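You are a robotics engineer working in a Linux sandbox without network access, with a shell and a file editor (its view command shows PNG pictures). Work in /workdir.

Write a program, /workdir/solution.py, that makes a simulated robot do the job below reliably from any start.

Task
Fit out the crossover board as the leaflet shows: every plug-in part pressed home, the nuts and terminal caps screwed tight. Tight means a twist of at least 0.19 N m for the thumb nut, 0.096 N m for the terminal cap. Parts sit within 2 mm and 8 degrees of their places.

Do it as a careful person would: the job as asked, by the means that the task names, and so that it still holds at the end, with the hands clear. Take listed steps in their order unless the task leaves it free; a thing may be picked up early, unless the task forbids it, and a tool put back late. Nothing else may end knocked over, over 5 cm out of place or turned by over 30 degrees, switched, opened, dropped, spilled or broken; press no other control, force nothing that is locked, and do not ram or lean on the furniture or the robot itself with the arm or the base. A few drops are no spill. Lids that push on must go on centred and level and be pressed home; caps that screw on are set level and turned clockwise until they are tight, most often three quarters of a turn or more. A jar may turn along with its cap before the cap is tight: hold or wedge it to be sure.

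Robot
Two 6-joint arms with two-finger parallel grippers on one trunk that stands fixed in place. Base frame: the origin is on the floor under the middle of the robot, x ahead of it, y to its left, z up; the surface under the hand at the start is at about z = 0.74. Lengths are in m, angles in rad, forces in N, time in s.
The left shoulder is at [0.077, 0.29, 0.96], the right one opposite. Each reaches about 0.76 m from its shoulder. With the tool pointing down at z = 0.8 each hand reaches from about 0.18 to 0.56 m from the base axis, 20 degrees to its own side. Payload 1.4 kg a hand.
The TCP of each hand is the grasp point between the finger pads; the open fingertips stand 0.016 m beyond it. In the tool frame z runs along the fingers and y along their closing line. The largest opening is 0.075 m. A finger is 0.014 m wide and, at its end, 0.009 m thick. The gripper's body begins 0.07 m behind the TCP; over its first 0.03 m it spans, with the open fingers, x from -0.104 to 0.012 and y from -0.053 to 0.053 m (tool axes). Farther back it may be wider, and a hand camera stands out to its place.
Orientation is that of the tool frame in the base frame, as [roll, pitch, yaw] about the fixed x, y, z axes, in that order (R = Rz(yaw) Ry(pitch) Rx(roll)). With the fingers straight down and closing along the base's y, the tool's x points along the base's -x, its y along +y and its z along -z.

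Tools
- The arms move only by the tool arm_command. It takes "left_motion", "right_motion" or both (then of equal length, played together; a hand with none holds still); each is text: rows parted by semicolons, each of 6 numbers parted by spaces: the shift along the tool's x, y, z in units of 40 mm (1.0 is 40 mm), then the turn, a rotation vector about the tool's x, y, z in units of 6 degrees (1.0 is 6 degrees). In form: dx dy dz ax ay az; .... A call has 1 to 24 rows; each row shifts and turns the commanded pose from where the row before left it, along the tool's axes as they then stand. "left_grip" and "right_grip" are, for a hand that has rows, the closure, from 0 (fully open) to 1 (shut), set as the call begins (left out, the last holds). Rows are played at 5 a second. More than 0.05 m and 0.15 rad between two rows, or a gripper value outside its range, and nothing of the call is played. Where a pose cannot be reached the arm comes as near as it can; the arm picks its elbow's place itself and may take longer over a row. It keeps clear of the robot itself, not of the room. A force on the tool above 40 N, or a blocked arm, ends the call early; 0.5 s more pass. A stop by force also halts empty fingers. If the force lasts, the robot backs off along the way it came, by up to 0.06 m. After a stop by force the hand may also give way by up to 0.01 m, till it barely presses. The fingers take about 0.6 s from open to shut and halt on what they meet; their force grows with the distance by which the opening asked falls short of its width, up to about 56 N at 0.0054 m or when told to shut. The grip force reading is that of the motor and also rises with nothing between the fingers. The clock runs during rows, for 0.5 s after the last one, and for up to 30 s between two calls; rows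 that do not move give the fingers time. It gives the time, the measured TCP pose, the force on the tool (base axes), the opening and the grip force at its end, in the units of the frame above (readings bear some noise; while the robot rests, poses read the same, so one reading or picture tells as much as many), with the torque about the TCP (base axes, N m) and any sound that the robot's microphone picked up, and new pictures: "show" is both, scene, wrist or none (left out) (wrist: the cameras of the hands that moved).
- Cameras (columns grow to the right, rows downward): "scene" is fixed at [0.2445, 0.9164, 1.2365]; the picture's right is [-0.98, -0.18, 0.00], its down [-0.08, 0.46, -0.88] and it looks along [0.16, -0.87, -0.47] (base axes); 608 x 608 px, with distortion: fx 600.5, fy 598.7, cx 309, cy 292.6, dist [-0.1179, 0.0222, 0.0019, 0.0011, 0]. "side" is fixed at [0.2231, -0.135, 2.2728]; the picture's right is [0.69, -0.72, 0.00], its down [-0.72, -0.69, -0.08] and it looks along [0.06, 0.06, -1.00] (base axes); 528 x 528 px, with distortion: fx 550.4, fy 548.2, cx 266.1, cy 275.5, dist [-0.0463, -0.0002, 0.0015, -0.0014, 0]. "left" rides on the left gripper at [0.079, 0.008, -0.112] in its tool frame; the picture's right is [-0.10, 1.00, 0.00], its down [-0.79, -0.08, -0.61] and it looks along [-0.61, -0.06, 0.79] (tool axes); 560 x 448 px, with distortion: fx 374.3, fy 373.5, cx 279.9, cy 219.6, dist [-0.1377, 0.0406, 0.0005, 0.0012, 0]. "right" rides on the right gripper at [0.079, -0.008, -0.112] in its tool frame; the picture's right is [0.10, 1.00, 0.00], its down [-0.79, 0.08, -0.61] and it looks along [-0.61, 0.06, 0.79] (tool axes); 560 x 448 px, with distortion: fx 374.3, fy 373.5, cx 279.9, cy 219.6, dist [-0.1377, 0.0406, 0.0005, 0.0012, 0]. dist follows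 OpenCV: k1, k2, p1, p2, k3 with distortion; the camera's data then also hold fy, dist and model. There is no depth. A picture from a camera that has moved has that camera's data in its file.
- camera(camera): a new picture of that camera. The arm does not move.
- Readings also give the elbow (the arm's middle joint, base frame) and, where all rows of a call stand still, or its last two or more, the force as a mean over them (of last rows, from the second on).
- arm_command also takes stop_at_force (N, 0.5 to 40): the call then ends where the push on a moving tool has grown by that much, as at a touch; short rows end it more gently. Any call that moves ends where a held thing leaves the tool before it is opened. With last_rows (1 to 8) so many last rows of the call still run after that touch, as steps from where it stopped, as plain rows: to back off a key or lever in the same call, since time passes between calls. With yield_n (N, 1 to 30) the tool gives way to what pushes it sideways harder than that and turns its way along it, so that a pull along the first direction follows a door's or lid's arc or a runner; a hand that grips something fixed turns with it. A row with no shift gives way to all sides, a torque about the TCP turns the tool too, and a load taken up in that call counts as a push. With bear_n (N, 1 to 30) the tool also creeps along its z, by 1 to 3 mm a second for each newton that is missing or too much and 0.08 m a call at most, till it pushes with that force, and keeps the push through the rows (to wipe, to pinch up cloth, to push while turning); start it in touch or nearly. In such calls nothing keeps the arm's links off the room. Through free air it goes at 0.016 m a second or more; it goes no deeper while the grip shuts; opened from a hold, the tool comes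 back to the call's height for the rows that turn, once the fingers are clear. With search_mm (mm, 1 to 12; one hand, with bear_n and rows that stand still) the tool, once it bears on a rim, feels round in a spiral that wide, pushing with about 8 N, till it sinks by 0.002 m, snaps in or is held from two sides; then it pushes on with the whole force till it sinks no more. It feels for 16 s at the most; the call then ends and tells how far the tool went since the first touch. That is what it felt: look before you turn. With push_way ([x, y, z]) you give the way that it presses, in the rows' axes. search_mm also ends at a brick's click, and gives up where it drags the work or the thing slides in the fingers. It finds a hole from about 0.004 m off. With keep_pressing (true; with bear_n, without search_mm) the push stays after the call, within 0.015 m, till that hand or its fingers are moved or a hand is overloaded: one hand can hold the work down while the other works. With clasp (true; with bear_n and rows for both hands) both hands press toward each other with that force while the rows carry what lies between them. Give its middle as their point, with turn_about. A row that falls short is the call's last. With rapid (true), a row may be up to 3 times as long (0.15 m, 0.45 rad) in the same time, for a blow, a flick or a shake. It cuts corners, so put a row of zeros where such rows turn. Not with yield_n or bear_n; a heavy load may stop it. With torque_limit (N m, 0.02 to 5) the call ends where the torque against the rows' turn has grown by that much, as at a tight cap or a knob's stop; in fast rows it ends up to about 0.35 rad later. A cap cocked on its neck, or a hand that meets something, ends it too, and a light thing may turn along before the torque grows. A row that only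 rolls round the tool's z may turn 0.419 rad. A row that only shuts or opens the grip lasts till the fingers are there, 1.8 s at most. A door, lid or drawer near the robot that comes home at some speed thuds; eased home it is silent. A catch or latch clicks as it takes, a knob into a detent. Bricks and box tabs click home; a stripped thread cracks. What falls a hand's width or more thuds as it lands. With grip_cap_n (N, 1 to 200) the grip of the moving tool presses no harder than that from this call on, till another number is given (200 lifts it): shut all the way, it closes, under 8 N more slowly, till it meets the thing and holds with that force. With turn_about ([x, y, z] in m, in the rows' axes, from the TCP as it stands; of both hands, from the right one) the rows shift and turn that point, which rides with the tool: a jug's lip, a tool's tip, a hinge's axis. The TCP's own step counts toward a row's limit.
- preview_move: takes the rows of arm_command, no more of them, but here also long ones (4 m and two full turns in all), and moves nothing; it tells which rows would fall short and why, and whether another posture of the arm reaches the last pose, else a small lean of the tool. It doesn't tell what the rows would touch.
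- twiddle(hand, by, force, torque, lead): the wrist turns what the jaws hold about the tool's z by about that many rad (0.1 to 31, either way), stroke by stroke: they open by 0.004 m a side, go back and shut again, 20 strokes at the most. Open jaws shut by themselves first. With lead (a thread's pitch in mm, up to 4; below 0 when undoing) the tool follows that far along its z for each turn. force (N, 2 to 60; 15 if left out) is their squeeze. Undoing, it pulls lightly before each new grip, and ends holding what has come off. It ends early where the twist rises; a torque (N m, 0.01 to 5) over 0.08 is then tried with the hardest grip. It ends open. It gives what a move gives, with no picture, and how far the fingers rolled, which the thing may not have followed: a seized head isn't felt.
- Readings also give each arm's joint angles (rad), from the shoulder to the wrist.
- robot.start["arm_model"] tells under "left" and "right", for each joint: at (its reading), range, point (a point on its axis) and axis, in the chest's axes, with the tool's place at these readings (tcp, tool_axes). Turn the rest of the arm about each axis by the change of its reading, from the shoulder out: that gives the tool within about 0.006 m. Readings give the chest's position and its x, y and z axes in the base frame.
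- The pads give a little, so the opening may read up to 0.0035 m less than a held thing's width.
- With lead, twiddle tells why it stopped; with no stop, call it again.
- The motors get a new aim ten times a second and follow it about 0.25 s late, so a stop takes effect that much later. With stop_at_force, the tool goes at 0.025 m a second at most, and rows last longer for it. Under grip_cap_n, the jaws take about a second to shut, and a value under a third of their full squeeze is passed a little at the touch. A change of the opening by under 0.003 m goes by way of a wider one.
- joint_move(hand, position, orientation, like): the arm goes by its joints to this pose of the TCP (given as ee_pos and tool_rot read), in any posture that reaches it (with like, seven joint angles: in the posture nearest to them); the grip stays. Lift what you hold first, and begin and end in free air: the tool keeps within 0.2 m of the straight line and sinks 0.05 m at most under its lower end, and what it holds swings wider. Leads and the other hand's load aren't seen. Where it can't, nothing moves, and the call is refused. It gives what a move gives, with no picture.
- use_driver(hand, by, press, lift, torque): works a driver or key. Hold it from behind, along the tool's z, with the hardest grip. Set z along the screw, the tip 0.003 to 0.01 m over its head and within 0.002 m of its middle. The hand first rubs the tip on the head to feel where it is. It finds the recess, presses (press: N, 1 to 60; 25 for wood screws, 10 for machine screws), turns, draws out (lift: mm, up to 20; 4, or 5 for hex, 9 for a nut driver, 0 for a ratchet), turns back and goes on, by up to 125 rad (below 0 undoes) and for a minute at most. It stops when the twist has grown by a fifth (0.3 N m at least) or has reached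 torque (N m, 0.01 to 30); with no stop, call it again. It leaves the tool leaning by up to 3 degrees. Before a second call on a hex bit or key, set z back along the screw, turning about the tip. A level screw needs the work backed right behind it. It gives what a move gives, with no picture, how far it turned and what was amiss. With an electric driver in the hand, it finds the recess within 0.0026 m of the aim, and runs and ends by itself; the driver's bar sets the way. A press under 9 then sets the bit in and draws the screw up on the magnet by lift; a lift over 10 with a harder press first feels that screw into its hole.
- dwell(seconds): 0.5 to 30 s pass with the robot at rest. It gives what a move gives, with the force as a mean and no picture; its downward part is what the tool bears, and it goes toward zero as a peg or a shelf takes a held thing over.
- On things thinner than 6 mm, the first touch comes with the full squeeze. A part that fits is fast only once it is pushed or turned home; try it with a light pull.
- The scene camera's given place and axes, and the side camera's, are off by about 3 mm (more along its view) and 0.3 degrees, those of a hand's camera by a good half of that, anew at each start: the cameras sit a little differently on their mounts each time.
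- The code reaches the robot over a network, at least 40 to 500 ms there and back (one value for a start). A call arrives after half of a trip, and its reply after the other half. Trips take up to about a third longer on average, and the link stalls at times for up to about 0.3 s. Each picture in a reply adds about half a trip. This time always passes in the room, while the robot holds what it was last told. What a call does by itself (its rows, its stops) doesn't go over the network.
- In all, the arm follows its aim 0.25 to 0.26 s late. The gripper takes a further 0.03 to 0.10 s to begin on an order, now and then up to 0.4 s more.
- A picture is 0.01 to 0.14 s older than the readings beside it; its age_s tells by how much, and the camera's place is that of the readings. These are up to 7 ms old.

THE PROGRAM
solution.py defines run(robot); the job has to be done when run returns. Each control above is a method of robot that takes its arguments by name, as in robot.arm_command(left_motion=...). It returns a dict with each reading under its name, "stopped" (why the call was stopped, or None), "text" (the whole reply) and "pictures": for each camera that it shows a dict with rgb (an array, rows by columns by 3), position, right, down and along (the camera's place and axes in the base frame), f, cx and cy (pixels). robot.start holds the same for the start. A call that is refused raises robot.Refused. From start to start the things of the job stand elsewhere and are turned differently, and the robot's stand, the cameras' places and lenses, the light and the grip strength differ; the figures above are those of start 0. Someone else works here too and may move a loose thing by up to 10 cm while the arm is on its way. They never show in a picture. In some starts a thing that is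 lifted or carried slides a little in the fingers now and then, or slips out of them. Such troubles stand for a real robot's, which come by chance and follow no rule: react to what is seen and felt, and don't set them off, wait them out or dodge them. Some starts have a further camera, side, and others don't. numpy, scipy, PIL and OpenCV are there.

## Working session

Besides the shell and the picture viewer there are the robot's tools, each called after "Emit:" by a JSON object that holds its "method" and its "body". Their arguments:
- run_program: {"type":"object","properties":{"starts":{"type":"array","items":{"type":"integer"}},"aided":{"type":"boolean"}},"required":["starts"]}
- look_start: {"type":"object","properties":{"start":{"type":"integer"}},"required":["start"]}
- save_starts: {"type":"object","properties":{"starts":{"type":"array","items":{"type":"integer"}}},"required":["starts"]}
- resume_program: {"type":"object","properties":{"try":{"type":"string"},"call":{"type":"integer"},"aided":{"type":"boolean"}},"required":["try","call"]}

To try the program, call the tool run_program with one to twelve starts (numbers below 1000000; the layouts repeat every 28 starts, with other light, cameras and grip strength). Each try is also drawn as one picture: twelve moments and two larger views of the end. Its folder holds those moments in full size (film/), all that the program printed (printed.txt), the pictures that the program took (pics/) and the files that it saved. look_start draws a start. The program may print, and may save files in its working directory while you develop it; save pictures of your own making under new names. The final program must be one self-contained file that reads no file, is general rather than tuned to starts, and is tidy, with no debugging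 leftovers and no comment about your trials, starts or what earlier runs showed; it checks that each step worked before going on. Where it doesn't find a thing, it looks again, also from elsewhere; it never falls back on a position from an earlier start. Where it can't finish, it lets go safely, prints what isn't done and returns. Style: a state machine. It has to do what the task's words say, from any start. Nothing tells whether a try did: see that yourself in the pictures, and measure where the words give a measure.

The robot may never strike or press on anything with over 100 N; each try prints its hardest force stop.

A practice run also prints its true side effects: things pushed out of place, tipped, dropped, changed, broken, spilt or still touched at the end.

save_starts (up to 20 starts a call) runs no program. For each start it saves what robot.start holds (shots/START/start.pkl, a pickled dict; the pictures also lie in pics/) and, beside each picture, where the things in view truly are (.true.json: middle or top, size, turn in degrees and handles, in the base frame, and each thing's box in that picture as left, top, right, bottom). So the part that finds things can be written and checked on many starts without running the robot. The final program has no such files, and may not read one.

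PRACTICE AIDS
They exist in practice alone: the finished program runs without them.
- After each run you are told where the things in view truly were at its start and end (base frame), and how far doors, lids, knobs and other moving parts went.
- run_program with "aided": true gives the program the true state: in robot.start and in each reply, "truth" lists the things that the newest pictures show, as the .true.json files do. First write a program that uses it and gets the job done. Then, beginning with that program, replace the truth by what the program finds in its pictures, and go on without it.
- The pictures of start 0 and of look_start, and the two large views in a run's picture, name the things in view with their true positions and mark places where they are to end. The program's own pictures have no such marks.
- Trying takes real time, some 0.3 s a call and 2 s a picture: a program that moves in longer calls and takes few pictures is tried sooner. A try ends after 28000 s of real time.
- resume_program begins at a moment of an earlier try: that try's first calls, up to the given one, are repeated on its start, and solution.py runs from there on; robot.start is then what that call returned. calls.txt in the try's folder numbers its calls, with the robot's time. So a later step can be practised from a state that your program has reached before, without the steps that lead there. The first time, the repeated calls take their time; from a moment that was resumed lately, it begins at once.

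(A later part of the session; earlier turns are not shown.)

```bash
cd /workdir; cat src/e_hand.py src/f_fit.py src/g_space.py
```

```text
from d_calib import *


# ----------------------------------------------------------------- the hand
# Tool frame. A finger is a wedge with a straight front edge and a web that sweeps back.

OPEN = 75.0
FINGER_Z = np.array([-68, -52, -40, -20, -12, 0, 8, 14, 16.0])
FINGER_BACK = np.array([-100, -90, -59, -38, -30.5, -19.5, -12, -7, -6])
FINGER_INNER = np.array([4.5, 4.5, 3.6, 1.7, 1.2, 0.45, 0.1, 0.4, 0.9])
FINGER_OUTER = np.array([25, 24.8, 19.9, 11.5, 8.2, 5.5, 4.6, 3, 1.7])
FINGER_FRONT, FINGER_TIP = 6.0, 16.0
HAND_BODY = [block((-104, 9), (-45, 45), (-98, -61)), block((-76, -12), (-32, 32), (-200, -98), True)]
HAND_CAMERA = block((0, 104), (-24, 24), (-142, -100))


def finger_points():
    """Points on one finger's skin, with y counted outwards from its pad."""
    points = []
    for z in (16, 12, 7, 1, -6, -14, -24, -36, -48, -58):
        back, outer = np.interp(z, FINGER_Z, FINGER_BACK), np.interp(z, FINGER_Z, FINGER_OUTER)
        for x in np.linspace(FINGER_FRONT, back, 3 if z > 0 else 4 if z > -40 else 6):
            points += [(x, 0, z), (x, max(outer, 4), z)]
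    return np.array(points)


FINGER_POINTS = finger_points()
BODY_BALLS = np.array([(x, y, -80, 21) for x in (-88, -60, -32, -6) for y in (-32, 0, 32)]
                      + [(-44, 0, -122, 34), (25, 0, -122, 12), (52, 0, -122, 14), (85, 0, -119, 25)], float)


def hand_balls(opening):
    """The hand as balls: rows of x, y, z and radius."""
    finger = np.c_[FINGER_POINTS + [0, opening / 2, 0], np.zeros(len(FINGER_POINTS))]
    return np.vstack([finger, finger * [1, -1, 1, 1], BODY_BALLS])


def finger_distance(points, opening):
    x, z, out = points[..., 0], points[..., 2], np.abs(points[..., 1]) - opening / 2
    return np.max([x - FINGER_FRONT, 0.7 * (np.interp(z, FINGER_Z, FINGER_BACK) - x), z - FINGER_TIP, FINGER_Z[0] - z,
                   -out, 0.93 * (out - np.interp(z, FINGER_Z, FINGER_OUTER))], 0)


def hand_distance(points, opening):
    return np.min([finger_distance(points, opening)] + [solid.distance(points) for solid in HAND_BODY + [HAND_CAMERA]], 0)


class Hand:
    """A hand at some pose, as a thing that hides others."""

    def __init__(self, pose, opening):
        self.pose, self.opening = pose, opening

    def hides(self, eye, points, margin=0.0):
        back = inv(self.pose)
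        eye, points = apply(back, eye), apply(back, points)
        steps = np.cumsum(np.geomspace(1, 6, 45))
        along = np.minimum(steps, norm(eye - points)[..., None] - 30)
        way = points[..., None, :] + unit(eye - points)[..., None, :] * along[..., None]
        hidden = np.any(finger_distance(way, self.opening + 2) < margin + 0.6, -1)
        return hidden | np.any([solid.hides(eye, points, margin) for solid in HAND_BODY], 0)


def hand_mask(view, mount, opening):
    """Which pixels of a hand's camera look past that hand."""
    rings = [[(x, opening / 2 + y, z) for x in (FINGER_FRONT, back) for y in (0, outer)]
             for z, back, outer in zip(FINGER_Z, FINGER_BACK, FINGER_OUTER)]
    pieces = [np.array(a + b) * [1, sign, 1] for a, b in zip(rings, rings[1:]) for sign in (1, -1)]
    pieces += [np.array([(x, y + step, z) for x in (7, -60) for step in (0, 15) for z in (-62, -95)], float)
               for y in range(-45, 45, 15)]
    covered = np.zeros(view.rgb.shape[:2], np.uint8)
    for piece in pieces:
        uv = view.pixels(apply(inv(mount), piece))
        cv2.fillConvexPoly(covered, cv2.convexHull(uv[uv[:, 0] > -900].round().astype(np.int32)), 1)
    return 1 - cv2.dilate(covered, cv2.getStructuringElement(cv2.MORPH_ELLIPSE, (9, 9)))


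def hand_outline(side, opening):
    """Strokes along the open hand's outline, as its own camera sees it."""
    strokes = []
    for sign in (1, -1):
        outer = np.c_[np.full(len(FINGER_Z), FINGER_FRONT), sign * (opening / 2 + FINGER_OUTER), FINGER_Z]
        inner = np.c_[FINGER_BACK, sign * (opening / 2 + FINGER_INNER), FINGER_Z]
        strokes += [stroke(line[k], line[k + 1], 8)[1:-1] for line, first in ((outer, 1), (inner, 3))
                    for k in range(first, 7)]
        strokes.append(stroke(*[[FINGER_FRONT, sign * (opening / 2 + y), 15.9] for y in (0.9, 1.7)]))
    mirror = [1, 1 if side == 'left' else -1, 1]
    ledges = [((6, 8, -63.05), (6, 14, -63.05)), ((6, 15, -63.05), (6, 21, -63.05)), ((3, -4, -72.1), (3, -16, -72.1))]
    return np.array(strokes + [stroke(a, b) * mirror for a, b in ledges])
from e_hand import *
from functools import lru_cache


# ------------------------------------------------- fitting things to pictures

def match_edges(view, strokes, seen, radius):
    """For each stroke in sight: its index, a point on it, its normal, and the place and strength of the nearest edge."""
    index = np.flatnonzero(seen.sum(1) >= 3)
    uv = view.project(strokes[index])
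    across = normals(uv)
    offsets = np.arange(-radius - 1.5, radius + 1.6, 0.5)
    p = profiles(view.light, uv, across, seen[index], offsets)
    offset, height = peaks(np.sqrt(norm(p[:, 4:] - p[:, :-4])), offsets[2:-2], 1 / (1 + 0.6 * (offsets[2:-2] / radius) ** 2))
    rows = np.arange(len(index))
    middle = np.round((seen[index] * np.arange(seen.shape[1])).sum(1) / seen[index].sum(1)).astype(int)
    return index, middle, across[rows, middle], (uv[rows, middle] * across[rows, middle]).sum(-1) + offset, height ** 2


def fit_edges(views, outline, first, spread, radii):
    """Move a thing from the pose first until its outline lies on the views' edges.

    outline(view, pose) gives strokes in the thing's frame and which of their points are in sight; the rows of
    spread are the twists by which first may be off. Returns the pose, the share of the outline that found an edge,
    and the information matrix."""
    steps = np.vstack([np.zeros(6), 1e-3 * np.eye(6)])
    state, support, matrix = np.zeros(6), 0.0, np.eye(6)
    for radius in radii:
        pose = first @ twist(state @ spread)
        matches = []
        for view in views:
            strokes, seen = outline(view, pose)
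            if np.any(seen.sum(1) >= 3):
                index, middle, across, target, strength = match_edges(view, apply(pose, strokes), seen, radius)
                matches.append((view, strokes[index, middle], across, target, np.clip(strength / 0.05 - 0.3, 0, 1)))
        if not matches:
            return first, 0.0, np.linalg.inv(spread.T @ spread)
        trust = np.concatenate([match[-1] for match in matches])
        for width in np.geomspace(radius / 1.5, max(radius / 5, 0.6), 3):
            poses = first @ twist((state + steps) @ spread)
            error = np.hstack([(view.project(apply(poses, points)) * across).sum(-1) - target
                               for view, points, across, target, _ in matches])
            J = (error[1:] - error[0]).T / 1e-3
            weight = trust / (1 + (error[0] / width) ** 2) ** 2 / 0.6 ** 2
            matrix = J.T @ (J * weight[:, None]) + np.eye(6)
            change = -np.linalg.solve(matrix, J.T @ (weight * error[0]) + state)
            state = state + change
        support = np.sum(trust / (1 + ((error[0] + J @ change) / 0.9) ** 2)) / (len(trust) + 2)
    return first @ twist(state @ spread), support, np.linalg.inv(spread) @ matrix @ np.linalg.inv(spread).T


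def fit_seat(view, side, opening):
    """The pose of a hand's camera in the tool frame and its information, from the open fingers in its picture."""
    strokes = apply(inv(MOUNT[side]), hand_outline(side, opening))
    seen = np.ones(strokes.shape[:2], bool)
    fits = [fit_edges([view], lambda *_: (strokes, seen), view.pose @ shift([0, *step]), np.diag(SEAT_SPREAD),
                      (12, 8, 5, 3, 2)) for step in ((0, 0), (2, -2.5), (-2, 2.5))]
    pose, support, information = max(fits, key=lambda fit: fit[1])
    return MOUNT[side] @ inv(pose) @ view.pose, support, information


@lru_cache(None)
def body_edges(kind):
    """Strokes along a part's edges, with the normals of the two faces that meet there."""
    half, edges = kind.half, []
    if kind.round:
        for radius, z, faces in kind.rims:
            for arc in arcs([0, 0, z], radius, 12):
                up = np.sign(z) * EZ + 0 * arc
                edges.append((arc, up, unit(arc * [1, 1, 0]) if faces == 2 else up))
    else:
        for axis, b, c in np.array([(EX, EY, EZ), (EY, EZ, EX), (EZ, EX, EY)]):
            for m, n in ((b, c), (b, -c), (-b, c), (-b, -c)):
                for end in (-1, 1):
                    line = stroke(m + n + 0.08 * end * axis, m + n + 0.82 * end * axis) * half
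                    edges.append((line, m + 0 * line, n + 0 * line))
    return [np.array(column) for column in zip(*edges)]


def part_outline(kind, eye):
    """Strokes along the edges of a part, and which of their points face the eye; eyes may be stacked."""
    strokes, m, n = body_edges(kind)
    way = unit(eye[..., None, None, :] - strokes)
    a, b = (way * m).sum(-1, keepdims=True), (way * n).sum(-1, keepdims=True)
    facing = np.maximum(a, b)[..., 0] > 0.04
    outward = unit(np.where(a * b < 0, np.abs(b) * m + np.abs(a) * n, m + n))
    strokes = strokes + kind.bevel * (outward - m - n) * ((m * n).sum(-1, keepdims=True) < 0.5)
    if kind.round and kind.half[2] > 8:
        radius, distance = kind.half[0], np.hypot(eye[..., 0], eye[..., 1])[..., None]
        angle = np.arctan2(eye[..., 1], eye[..., 0])[..., None] + np.arccos(np.minimum(radius / distance, 1)) * [1, 1, -1, -1]
        heights = np.outer([1, -1, 1, -1], np.linspace(0.08, 0.82, 6)) * kind.half[2]
        flanks = np.stack(np.broadcast_arrays(radius * np.cos(angle)[..., None], radius * np.sin(angle)[..., None], heights), -1)
        strokes = np.concatenate([strokes, flanks], -3)
        facing = np.concatenate([facing, np.broadcast_to((distance > 2 * radius)[..., None], flanks.shape[:-1])], -2)
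    return strokes, facing


def fit_part(kind, views, first, spread, solids=(), radii=(5, 3, 2)):
    def outline(view, pose):
        strokes, seen = part_outline(kind, apply(inv(pose), view.eye))
        points = apply(pose, strokes)
        uv = view.project(points)
        seen = seen & (norm(uv[:, 0] - uv[:, -1]) > 3)[:, None]
        seen[seen] = view.in_sight(points[seen], solids)
        return strokes, seen

    return fit_edges(views, outline, first, spread, radii)


def pin_strokes(kind):
    top = -kind.half[2]
    return np.array([stroke([0, y, top - 1.5], [0, y, top - PIN_LENGTH + 1]) for y in (kind.pitch / 2, -kind.pitch / 2)])


def pin_evidence(kind, views, poses, solids=()):
    """For each pose, how well the views bear out pins where that pose puts them; below zero speaks against it."""
    offsets = np.arange(-4, 4.1, 0.5)
    total = np.zeros(len(poses))
    for view in views:
        points = apply(poses, pin_strokes(kind).reshape(-1, 3)).reshape(len(poses), 2, -1, 3)
        seen = view.in_sight(points, solids)
        for k, pose in enumerate(poses):
            seen[k] &= ~Solid(pose, kind.half, kind.round).hides(view.eye, points[k], 0.4)
        points, seen = points.reshape(-1, 6, 3), seen.reshape(-1, 6)
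        uv = view.project(points)
        across = normals(uv) * max(view.scale(points[0, 0]) / 2, 0.8)
        p = profiles(view.light.mean(-1), uv, across, seen, offsets)
        rest = np.abs(p - np.linspace(p[:, :2].mean(1), p[:, -2:].mean(1), len(offsets), axis=1))
        ridge = np.sqrt(np.mean(rest[:, 4:-4] ** 2, 1)) - 0.4 * np.abs(p[:, :2].mean(1) - p[:, -2:].mean(1))
        weight = seen.mean(1) * np.clip(norm(uv[:, 0] - uv[:, -1]) / 6, 0, 1)
        total += (weight * np.clip(ridge / 0.04 - 1, -1, 2)).reshape(-1, 2).sum(1)
    return total


def edge_maps(view, corner, size):
    """How strong an edge of each of eight directions is near each pixel of a square of the picture."""
    patch = cv2.getRectSubPix(view.rgb, (size, size), tuple(corner + (size - 1) / 2))
    light = cv2.GaussianBlur(np.log(patch.astype(np.float32) + 25), (0, 0), 0.8)
    gx, gy = (cv2.Sobel(light, cv2.CV_32F, *order, scale=0.25) for order in ((1, 0), (0, 1)))
    strength = [norm(gx * np.float32(np.cos(a)) + gy * np.float32(np.sin(a))) for a in np.arange(8) * np.pi / 8]
    maps = [np.maximum(strength[k] - 1.5 * strength[k - 4] - 0.012, 0) for k in range(8)]
    return np.array([cv2.GaussianBlur(cv2.dilate(m / (m + 0.05), np.ones((3, 3))), (0, 0), 1.0) for m in maps])


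def outline_scores(kind, views, poses, moves, solids):
    """How well the part's outline meets edges in the views, for each of the poses shifted by each of the moves."""
    centre = poses[:, :3, 3].mean(0)
    total, weights = np.zeros((len(poses), len(moves))), np.full(len(poses), 1e-6)
    for view in views:
        strokes, facing = part_outline(kind, apply(inv(poses), view.eye[None])[:, 0])
        points = apply(poses, strokes[:, :, [1, 4]].reshape(len(poses), -1, 3)).reshape(len(poses), -1, 2, 3)
        uv = view.project(points)
        along = uv[:, :, 1] - uv[:, :, 0]
        weight = (facing[:, :, [1, 4]] & view.sees(uv)) * np.minimum(norm(along) / view.scale(centre), 6)[..., None]
        for solid in solids:
            weight *= ~solid.hides(view.eye, points, -2.5)
        direction = np.round(np.arctan2(along[..., 0], -along[..., 1]) / (np.pi / 8)).astype(int) % 8
        steps = np.round(view.project(centre + moves) - view.project(centre)).astype(int)
        size = 2 * int(view.scale(centre) * (norm(kind.half) + 12) + np.abs(steps).max()) + 1
        if size > 500 or not weight.any():
            continue
        corner = np.round(view.project(centre)) - size // 2
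        cells = np.round(uv - corner).astype(int)
        index = ((direction[..., None] * size + cells[..., 1]) * size + cells[..., 0]).reshape(len(poses), -1)
        maps, weight = edge_maps(view, corner, size).ravel(), weight.reshape(len(poses), -1)
        for k in range(len(poses)):
            used = weight[k] > 0
            total[k] += maps.take(index[k, used] + (steps[:, 1] * size + steps[:, 0])[:, None], mode='clip') @ weight[k, used]
        weights += weight.sum(1)
    return total / (weights + 0.15 * np.median(weights))[:, None]


def resting_poses(kind, x, y, level):
    """The ways in which a part can rest on a level surface, as far as its body's outline tells them apart."""
    sides = [turn(1, np.pi / 2)] + [turn(0, np.pi / 2)] * (not kind.round) if kind.pitch else []
    poses = []
    for side in sides + [np.eye(4)]:
        yaws = np.zeros(1) if kind.round and side[2, 2] > 0.9 else np.arange(0, 180, 7.5) * DEG
        poses += list(shift([x, y, level + np.abs(side[2, :3]) @ kind.half]) @ turn(2, yaws) @ side)
    return np.array(poses)


def spread_along(axes, shifts, turns):
    """A spread in mm and degrees along the columns of axes, which are given in the thing's frame."""
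    return np.kron(np.eye(2), axes[:3, :3].T) * np.concatenate([shifts, np.multiply(turns, DEG)])[:, None]


def best_few(poses, moves, scores, count):
    chosen = np.argsort(-scores.max(1))[:count]
    return shift(moves[scores[chosen].argmax(1)]) @ poses[chosen]


def square_grid(reach, step, heights=(0,)):
    line = np.arange(-round(reach / step), round(reach / step) + 1) * step
    return np.stack(np.meshgrid(line, line, heights), -1).reshape(-1, 3).astype(float)


def pin_variants(kind, pose):
    """The poses that give a part's body the same outline."""
    if kind.round:
        return np.concatenate([pose @ turn(0, flip) @ turn(2, np.arange(0, 180, 4) * DEG) for flip in (0, np.pi)])
    return pose @ turn(0, np.arange(0, 360, 90 if kind.size[1] == kind.size[2] else 180) * DEG)
from f_fit import *


# --------------------------------------------------------------- free space

TABLE_TOP = block((TABLE_FRONT - 5, 900), (-1500, 1500), (TABLE - 40, TABLE))
PEDESTAL = block((-200, 162), (-450, 450), (780, 862))
BACK_OF_BENCH = block((330, 700), (-900, 900), (TABLE, 110))
LINK_BALLS = [(0, 0.5, 42), (0, 1, 48), (1, 0.25, 40), (1, 0.5, 36), (1, 0.75, 36), (1, 1, 44), (2, 1, 40)]


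def place_balls(pose, balls):
    centres = apply(pose, balls[:, :3])
    return np.concatenate([centres, np.broadcast_to(balls[:, 3:], centres.shape[:-1] + (1,))], -1)


def link_balls(joints):
    """An arm up to its wrist as balls, from the arm's base."""
    points = arm_points(joints)
    centres = [points[..., k, :] * (1 - share) + points[..., k + 1, :] * share for k, share, _ in LINK_BALLS]
    outward = -(turn(2, joints[..., 0]) @ turn(1, joints[..., 1:4].sum(-1)))[..., :3, 0]
    centres += [points[..., 3, :] + 72 * outward, 0.7 * points[..., 2, :] + 0.3 * points[..., 3, :] + 55 * outward]
    radii = np.array([ball[2] for ball in LINK_BALLS] + [44, 36])
    centres = np.stack(centres, -2)
    return np.concatenate([centres, np.broadcast_to(radii[:, None], centres.shape[:-1] + (1,))], -1)


def part_balls(kind):
    """Points on the corners, edges and pins of a part."""
    points = body_edges(kind)[0][:, -1]
    if kind.pitch:
        points = np.vstack([points, [[0, y, -kind.half[2] - PIN_LENGTH] for y in (kind.pitch / 2, -kind.pitch / 2)]])
    return np.c_[points, np.ones(len(points))]


def gaps(balls, solids, reach=30.0):
    """The smallest distance of each set of balls from the solids, as far as reach."""
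    flat = balls.reshape(-1, 4)
    best = np.full(len(flat), reach)
    low, high = (flat[:, :3] - flat[:, 3:] - reach).T.copy(), (flat[:, :3] + flat[:, 3:] + reach).T.copy()
    lowest, highest = low.min(1, initial=np.inf), high.max(1, initial=-np.inf)
    for solid in solids:
        bottom, top = solid.centre - solid.extent, solid.centre + solid.extent
        if np.all(lowest < top) and np.all(highest > bottom):
            near = np.flatnonzero((low[2] < top[2]) & (low[1] < top[1]) & (high[1] > bottom[1])
                                  & (low[0] < top[0]) & (high[0] > bottom[0]))
            best[near] = np.minimum(best[near], solid.distance(flat[near, :3]) - flat[near, 3])
    return best.reshape(balls.shape[:-1]).min(-1)


def ball_gaps(a, b):
    return (norm(a[..., :, None, :3] - b[..., None, :, :3]) - a[..., :, None, 3] - b[..., None, :, 3]).min((-1, -2))


def hand_gaps(balls, pose, opening):
    """The smallest distance of each set of balls from a hand."""
    return (hand_distance(apply(inv(pose), balls[..., :3]), opening) - balls[..., 3]).min(-1)


def interpolate(waypoints, step=0.07):
    """Joint angles in small steps along straight lines between the waypoints."""
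    path = [waypoints[0][None]]
    for a, b in zip(waypoints, waypoints[1:]):
        path.append(np.linspace(a, b, int(np.max(np.abs(b - a) * [1.5, 1.5, 1.2, 0.8, 0.6, 0.4]) / step) + 2)[1:])
    return np.vstack(path)


def between(a, b, count):
    """Poses on the straight way from a to b, without a."""
    return a @ twist(np.linspace(0, 1, count + 1)[1:, None] * untwist(inv(a) @ b))
```

```bash
cd /workdir; cat src/h_rig.py src/i_move.py
```

```text
from g_space import *


# ----------------------------------------------------------------- the arms

STICTION = np.array([3.0, 7.0, 5.0, 4.0, 4.5, 4.5]) * 1e-3
ROW_UNITS = np.repeat([40, 6 * DEG], 3)
ROW_SHIFT, ROW_TURN = 42.0, 0.135


class Trouble(Exception):
    """A step did not work out."""


class Arm:
    """One arm: its readings, the aim that its motors hold, and what it carries."""

    def __init__(self, side, calibration, reply):
        self.side, self.calibration = side, calibration
        self.joints = self.aim = inverse(inv(ARM_BASE[side]) @ read_pose(reply, side))
        self.heading = self.sense = np.zeros(6)
        self.trim = np.eye(4)
        self.load = None
        self.read(reply)

    def read(self, reply):
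        joints = inverse(inv(ARM_BASE[self.side]) @ read_pose(reply, self.side))
        self.sense = np.clip(self.sense + self.heading * np.abs(joints - self.joints) / 0.003, -1, 1)
        self.joints = joints
        self.opening = 1000 * reply[self.side + '_grip_width']
        self.squeeze = reply[self.side + '_grasp_force']
        self.force = np.array(reply.get(self.side + '_mean force', reply[self.side + '_wrist_force']), float)

    def aim_through(self, aims):
        """The rows of arm_command that take the motors through these aims."""
        aims = np.vstack([self.aim, aims])
        for step in np.diff(aims, axis=0):
            self.heading = np.where(np.abs(step) > 0.0005, np.sign(step), self.heading)
        self.aim = aims[-1]
        poses = forward(aims)
        rows = untwist(inv(poses[:-1]) @ poses[1:]) / ROW_UNITS
        return ';'.join(' '.join(f'{value:.6f}' for value in row) for row in rows)

    @property
    def pose(self):
        return self.calibration.tool(self.side, self.joints, self.sense) @ self.trim

    @property
    def mount(self):
        return self.calibration.arms[self.side]['mount']

    @property
    def hand(self):
        return Hand(self.pose, self.opening)

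    def solve(self, pose):
        return self.calibration.joints(self.side, pose @ inv(self.trim))

    def tool(self, joints):
        return self.calibration.tool(self.side, joints)

    def links(self, joints):
        balls = link_balls(self.calibration.true_joints(self.side, joints))
        balls[..., :3] = apply(self.calibration.arms[self.side]['origin'], balls[..., :3])
        return balls

    def balls(self, joints, opening=None):
        """The whole arm, with what it carries, as balls."""
        hand = hand_balls(self.opening if opening is None else opening)
        if self.load:
            hand = np.vstack([hand, place_balls(self.load.in_hand, part_balls(self.load.kind))])
        return np.concatenate([self.links(joints), place_balls(self.tool(joints), hand)], -2)

    def can_take(self, joints, room=0.05):
        """Whether the joints are in range, with the hand clear of its own arm."""
        fine = joint_room(joints) > room
        links = link_balls(joints[fine])
        fine[fine] = ((ball_gaps(place_balls(forward(joints[fine]), BODY_BALLS[[0, 2, -1]]), links[:, :6]) > 5)
                      & (links[:, 6, 0] * np.cos(joints[fine][:, 0]) + links[:, 6, 1] * np.sin(joints[fine][:, 0]) > 90))
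        return fine

    def aims(self, path):
        """Aims that draw the joints along the path in spite of their friction."""
        slack, aims = self.aim - self.joints, []
        for joints, step in zip(path, np.diff(np.vstack([self.joints, path]), axis=0)):
            slack = np.clip(slack + 1.5 * step, np.minimum(slack, -STICTION), np.maximum(slack, STICTION))
            aims.append(joints + slack)
        return np.array(aims)


def pace(paths, speed=1.0):
    """Dense joint paths of any lengths as rows of one length that start and end gently."""
    fine = np.linspace(0, 1, 100)

    def at(path, shares):
        return np.stack([np.interp(shares, np.linspace(0, 1, len(path)), column) for column in path.T], -1)

    effort = 1e-6
    for path in paths.values():
        poses = forward(at(path, fine))
        steps = untwist(inv(poses[:-1]) @ poses[1:])
        effort = np.maximum(effort, np.maximum(norm(steps[:, :3]) / ROW_SHIFT, norm(steps[:, 3:]) / ROW_TURN))
    spent = np.concatenate([[0], np.cumsum(effort)])
    count = int(spent[-1] / speed * 1.1 + 1.7)
    weights = np.minimum(1, 0.5 * np.minimum(np.arange(count) + 1.2, count - np.arange(count)))
    shares = np.interp(np.cumsum(weights) / weights.sum() * spent[-1], spent, fine)
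    return {key: at(path, shares) for key, path in paths.items()}


class Rig:
    """Both arms, moved and read in the board frame."""

    def __init__(self, robot):
        self.robot = robot
        self.calibration = Calibration()
        self.arms = [Arm(side, self.calibration, robot.start) for side in SIDES]

    def other(self, arm):
        return self.arms[1 - self.arms.index(arm)]

    def call(self, tool, **arguments):
        reply = getattr(self.robot, tool)(**arguments)
        for arm in self.arms:
            arm.read(reply)
        return reply

    def play(self, aims, grips=None, hold=0, show='none', **options):
        """Send the motors through the aims; grips are openings in mm."""
        aims = {arm: np.vstack([rows] + [rows[-1:]] * hold) for arm, rows in aims.items()}
        count = len(next(iter(aims.values())))
        for first in range(0, count, 24):
            arguments = {arm.side + '_grip': float(np.clip(1 - opening / OPEN, 0, 1)) for arm, opening in (grips or {}).items()}
            for arm, rows in aims.items():
                arguments[arm.side + '_motion'] = arm.aim_through(rows[first:first + 24])
            reply = self.call('arm_command', show=show if first + 24 >= count else 'none', **arguments, **options)
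            if reply['stopped']:
                self.anchor(*aims)
                break
        return reply

    @staticmethod
    def anchor(*arms):
        """Take it that the motors aim near to where the joints are."""
        for arm in arms:
            arm.aim = arm.joints + np.clip(arm.aim - arm.joints, -1.5 * STICTION, 1.5 * STICTION)

    def follow(self, paths, speed=1.0, **options):
        """Move the arms together along joint paths."""
        rows = pace({arm: np.vstack([arm.joints, path]) for arm, path in paths.items()}, speed)
        return self.play({arm: arm.aims(path) for arm, path in rows.items()}, **options)

    def line(self, arm, pose):
        path = arm.solve(between(arm.pose, pose, 8))
        if joint_room(path).min() < -0.02:
            raise Trouble('a pose is out of reach')
        return path

    def slide(self, arm, pose, speed=0.3, **options):
        """Move the tool on a straight line."""
        return self.follow({arm: self.line(arm, pose)}, speed, **options)

    def settle(self, arm, pose, focus=(0, 0, FINGER_TIP), within=0.45, tries=5):
        """Nudge the tool until its point focus is where pose puts it."""
        for attempt in range(tries + 1):
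            error = untwist(inv(arm.pose @ shift(focus)) @ pose @ shift(focus))
            if attempt == tries or (norm(error[:3]) < within and norm(error[3:]) < within * 1.5 * DEG):
                return norm(error[:3])
            here = self.calibration.joints(arm.side, arm.pose @ inv(arm.trim))
            step = arm.solve(pose) - here
            if attempt or norm(error[:3]) < 1:
                self.play({arm: (arm.aim + step)[None]})
            else:
                self.play({arm: arm.aims([arm.joints + step])})

    def grip(self, arm, opening, **options):
        return self.play({arm: arm.aim[None]}, {arm: opening}, **options)

    def view(self, arm, picture):
        view = View(picture, arm.pose @ arm.mount)
        view.free = hand_mask(view, arm.mount, arm.opening + 2 * bool(arm.load))
        view.hands = [each.hand for each in self.arms]
        return view

    def learn(self, arm, view, solids):
        """Look for the board in a fresh view; where it shows, improve the calibration and the view's pose."""
        calibration, side = self.calibration, arm.side
        if view.sees(view.project(PRINT_LINES[:, 2])).sum() < 14:
            return False
        found = track_board(view, solids, np.clip(2 * calibration.doubt(side, arm.joints), 1.5, 8))
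        if found is None:
            return False
        pose, information = found[:2]
        calibration.add(side, arm.joints, arm.sense, pose, information)
        calibration.fit(1)
        expected = calibration.camera(side, arm.joints, arm.sense) @ PIVOT
        gain = np.linalg.solve(information + np.linalg.inv(3 * calibration.MISFIT), information)
        view.pose = expected @ twist(gain @ untwist(inv(expected) @ pose @ PIVOT)) @ inv(PIVOT)
        arm.trim = inv(calibration.tool(side, arm.joints, arm.sense)) @ view.pose @ inv(arm.mount)
        view.hands = [each.hand for each in self.arms]
        return True
from h_rig import *
from itertools import islice


# ------------------------------------------------------- moving about the bench

PARKED = {side: inverse(inv(ARM_BASE[side]) @ downward([290, 440 * sign, 1000], 0.3 * sign))
          for side, sign in zip(SIDES, (1, -1))}
TRAVEL_GAP = 14.0


class Part:
    """A part, with its pose on the bench or in a hand; rough means that only its whereabouts are known."""

    def __init__(self, kind, pose, rough=False):
        self.kind, self.pose, self.rough = kind, pose, rough
        self.in_hand = None
        self.place = None

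    @property
    def solids(self):
        kind = self.kind
        if self.rough and kind.pitch:
            return [Solid(shift(self.pose[:3, 3]), [norm(kind.half[1:]) + 5] * 2 + [15], True)]
        body = Solid(self.pose, kind.half + 2 * self.rough, kind.round)
        if not kind.pitch or self.place:
            return [body]
        pins = self.pose @ shift([0, 0, -kind.half[2] - PIN_LENGTH / 2])
        return [body, Solid(pins, [1, kind.pitch / 2 + 1, PIN_LENGTH / 2])]


class Mover(Rig):
    """The rig, with what it knows of the things around it."""

    def __init__(self, robot):
        super().__init__(robot)
        self.parts = []
        self.backdrop = [BACK_OF_BENCH]
        self.random = np.random.default_rng(0)

    def things(self, skip=None):
        """What stands on the board and the table."""
        return FITTINGS + [solid for part in self.parts if part is not skip and part.in_hand is None for solid in part.solids]

    def obstacles(self, skip=None):
        pedestal = Solid(self.calibration.arms['base'] @ PEDESTAL.pose, PEDESTAL.half)
        return [TABLE_TOP, pedestal] + self.backdrop + BOARD + RAILS + self.things(skip)

    def room(self, arm, joints, opening=None, skip=None):
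        """How far the arm keeps from the obstacles at each set of joint angles."""
        return gaps(arm.balls(joints, opening)[..., 1:, :], self.obstacles(skip))

    @staticmethod
    def room_between(a, a_joints, b, b_joints):
        """How far two arms keep from each other."""
        a_balls, b_balls, links = a.balls(a_joints), b.balls(b_joints), len(LINK_BALLS) + 2
        return np.min([hand_gaps(a_balls, b.tool(b_joints), b.opening), hand_gaps(b_balls, a.tool(a_joints), a.opening),
                       ball_gaps(a_balls[..., :links, :], b_balls[..., :links, :]) - 10], 0)

    def raised(self, arm, joints, height):
        lifted = self.calibration.joints(arm.side, shift([0, 0, height]) @ arm.tool(joints))
        return lifted if joint_room(lifted) > 0.02 else np.clip(joints + np.array([0, -1.5, 1, 0, 0, 0]) * height / 400,
                                                                JOINT_LOW + 0.03, JOINT_HIGH - 0.03)

    def routes(self, arm, goal, opening=None):
        """Joint paths to the goal that keep clear of the obstacles, the plainest first."""
        start = arm.joints
        detours = [[]]
        for height in (50, 110):
            up, over = self.raised(arm, start, height), self.raised(arm, goal, height)
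            detours += [[self.raised(arm, (start + goal) / 2, height)], [up], [over], [up, over]]
        detours += [[up, PARKED[arm.side], over]]
        detours += [[up, (up + over) / 2 + self.random.normal(0, 0.4, 6), over] for _ in range(25)]
        for detour in detours:
            path = interpolate([start] + detour + [goal])
            if arm.can_take(path[2:-2], -0.03).all():
                room = self.room(arm, path, opening)
                if keeps_clear(room, TRAVEL_GAP):
                    yield path

    def travel(self, goals, grips=None, **options):
        """Take one arm or both to joint angles; an arm without a goal makes way if it has to."""
        grips = grips or {}
        goals = {arm: goals.get(arm, arm.joints) for arm in self.arms} | goals
        moving = [arm for arm in self.arms if goals[arm] is not arm.joints]
        openings = {arm: max(arm.opening, grips.get(arm, 0)) for arm in self.arms}
        paths = {arm: next(self.routes(arm, goals[arm], openings[arm]), None) for arm in moving}
        if any(path is None for path in paths.values()):
            raise Trouble('there is no clear way')
        if not self.pass_each_other(paths):
            idle = self.other(moving[0]) if len(moving) == 1 else None
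            aside = {idle: next(self.routes(idle, PARKED[idle.side]), idle.joints[None])} if idle else {}
            if not (idle and self.pass_each_other(paths | aside)):
                return self.travel_in_turn({arm: goals[arm] for arm in moving}, grips, **options)
            paths |= aside
        return self.run_paths(paths, grips, **options)

    def run_paths(self, paths, grips=None, **options):
        for arm in paths:
            arm.trim = np.eye(4)
        reply = self.follow(paths, grips={arm: grips[arm] for arm in grips or {} if arm in paths}, hold=1, **options)
        self.anchor(*paths)
        if reply['stopped']:
            raise Trouble('a move was stopped: ' + reply['stopped'])
        return reply

    def pass_each_other(self, paths):
        rows = pace({arm: paths.get(arm, np.array([arm.joints] * 2)) for arm in self.arms}, 0.6)
        a, b = (np.vstack([arm.joints, rows[arm]]) for arm in self.arms)
        return keeps_clear(self.room_between(self.arms[0], a, self.arms[1], b), 20)

    def travel_in_turn(self, goals, grips, **options):
        """Park whichever arm is in the way, then move one arm after the other."""
        waiting, reply = list(goals), None
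        unparked = [arm for arm in self.arms[::-1] if arm not in goals] + waiting[::-1]
        while waiting:
            moves = [(arm, goals[arm], waiting) for arm in waiting] + [(arm, PARKED[arm.side], unparked) for arm in unparked]
            for arm, goal, queue in moves:
                others = [each for each in waiting if each is not arm]
                blocked = self.room_between(arm, goal, self.other(arm), self.other(arm).joints) < 2
                if blocked or (queue is unparked and arm in goals and arm not in waiting):
                    continue
                routes = islice(self.routes(arm, goal, max(arm.opening, grips.get(arm, 0))), 8)
                path = next((path for path in routes if self.pass_each_other({arm: path})), None)
                if path is not None:
                    last = queue is waiting and not others
                    reply = self.run_paths({arm: path}, grips, **(options if last else {}))
                    queue.remove(arm)
                    break
            else:
                raise Trouble('the arms are in each other\'s way')
        return reply

    def picture(self, camera, reply=None):
        """The camera's picture in the reply, or else a new one."""
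        return (reply or {}).get('pictures', {}).get(camera) or self.robot.camera(camera=camera)['pictures'][camera]

    def look(self, arm, reply=None):
        view = self.view(arm, self.picture(arm.side, reply))
        carried = [Solid(each.pose @ each.load.in_hand, each.load.kind.half + 2, each.load.kind.round)
                   for each in self.arms if each.load]
        self.learn(arm, view, self.things() + carried + [self.other(arm).hand] * self.are_close())
        return view

    def are_close(self):
        return bool(norm(self.arms[0].pose[:3, 3] - self.arms[1].pose[:3, 3]) < 330)

    def viewpoints(self, arm, target, distances=(180, 240), elevations=(55, 88), apart_from=(), aims=(2, 19), count=1):
        """Joint angles at which the hand's camera has the target ahead of its fingers, the nearest first."""
        draw = lambda low, high: self.random.uniform(low, high, 3000)
        bearing = turn(2, draw(-np.pi, np.pi)) @ turn(1, (90 + draw(*elevations)) * DEG)
        cameras = (shift(target) @ bearing @ shift(-draw(*distances)[:, None] * EZ) @ turn(2, draw(-np.pi, np.pi))
                   @ turn(0, -draw(*aims) * DEG))
        joints = self.calibration.joints(arm.side, cameras @ inv(arm.mount))
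        cost = norm((joints - arm.joints) * [2, 2, 1.5, 1, 1, 0.7]) + 0.004 * norm(cameras[:, :3, 3] - target)
        cost += 2 * np.maximum(0.6 + (cameras @ inv(arm.mount))[:, 2, 2], 0)
        for view in apart_from:
            cost += 6 * np.maximum(0.55 - norm(unit(view.eye - target) + bearing[:, :3, 2]), 0)
        order = np.flatnonzero(arm.can_take(joints, 0.06))
        order, found = order[np.argsort(cost[order])], []
        for batch in (order[:8], order[8:80]):
            if len(batch) and len(found) < count:
                found += list(joints[batch[self.room(arm, joints[batch], None if arm.load else OPEN) > 20]])
        return found[:count]

    def look_from(self, arm, joints):
        return self.look(arm, self.go_alone(arm, joints, None if arm.load else OPEN))

    def go_alone(self, arm, joints, opening=None):
        """Take an arm to joint angles and a picture from there, with the other arm out of the way."""
        idle = self.other(arm)
        goals = {arm: joints} | ({idle: PARKED[idle.side]} if np.abs(idle.joints - PARKED[idle.side]).max() > 0.1 else {})
        return self.travel(goals, {arm: opening} if opening else {}, show='wrist' if len(goals) == 1 else 'none')


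def keeps_clear(room, gap):
    """Whether a path keeps the gap, or near its ends at least no less than the ends themselves."""
    steps = np.arange(len(room))
    return bool(np.all(room >= np.minimum(gap, np.minimum(room[0] + steps, room[-1] + steps[::-1]) - 1.5)))
```

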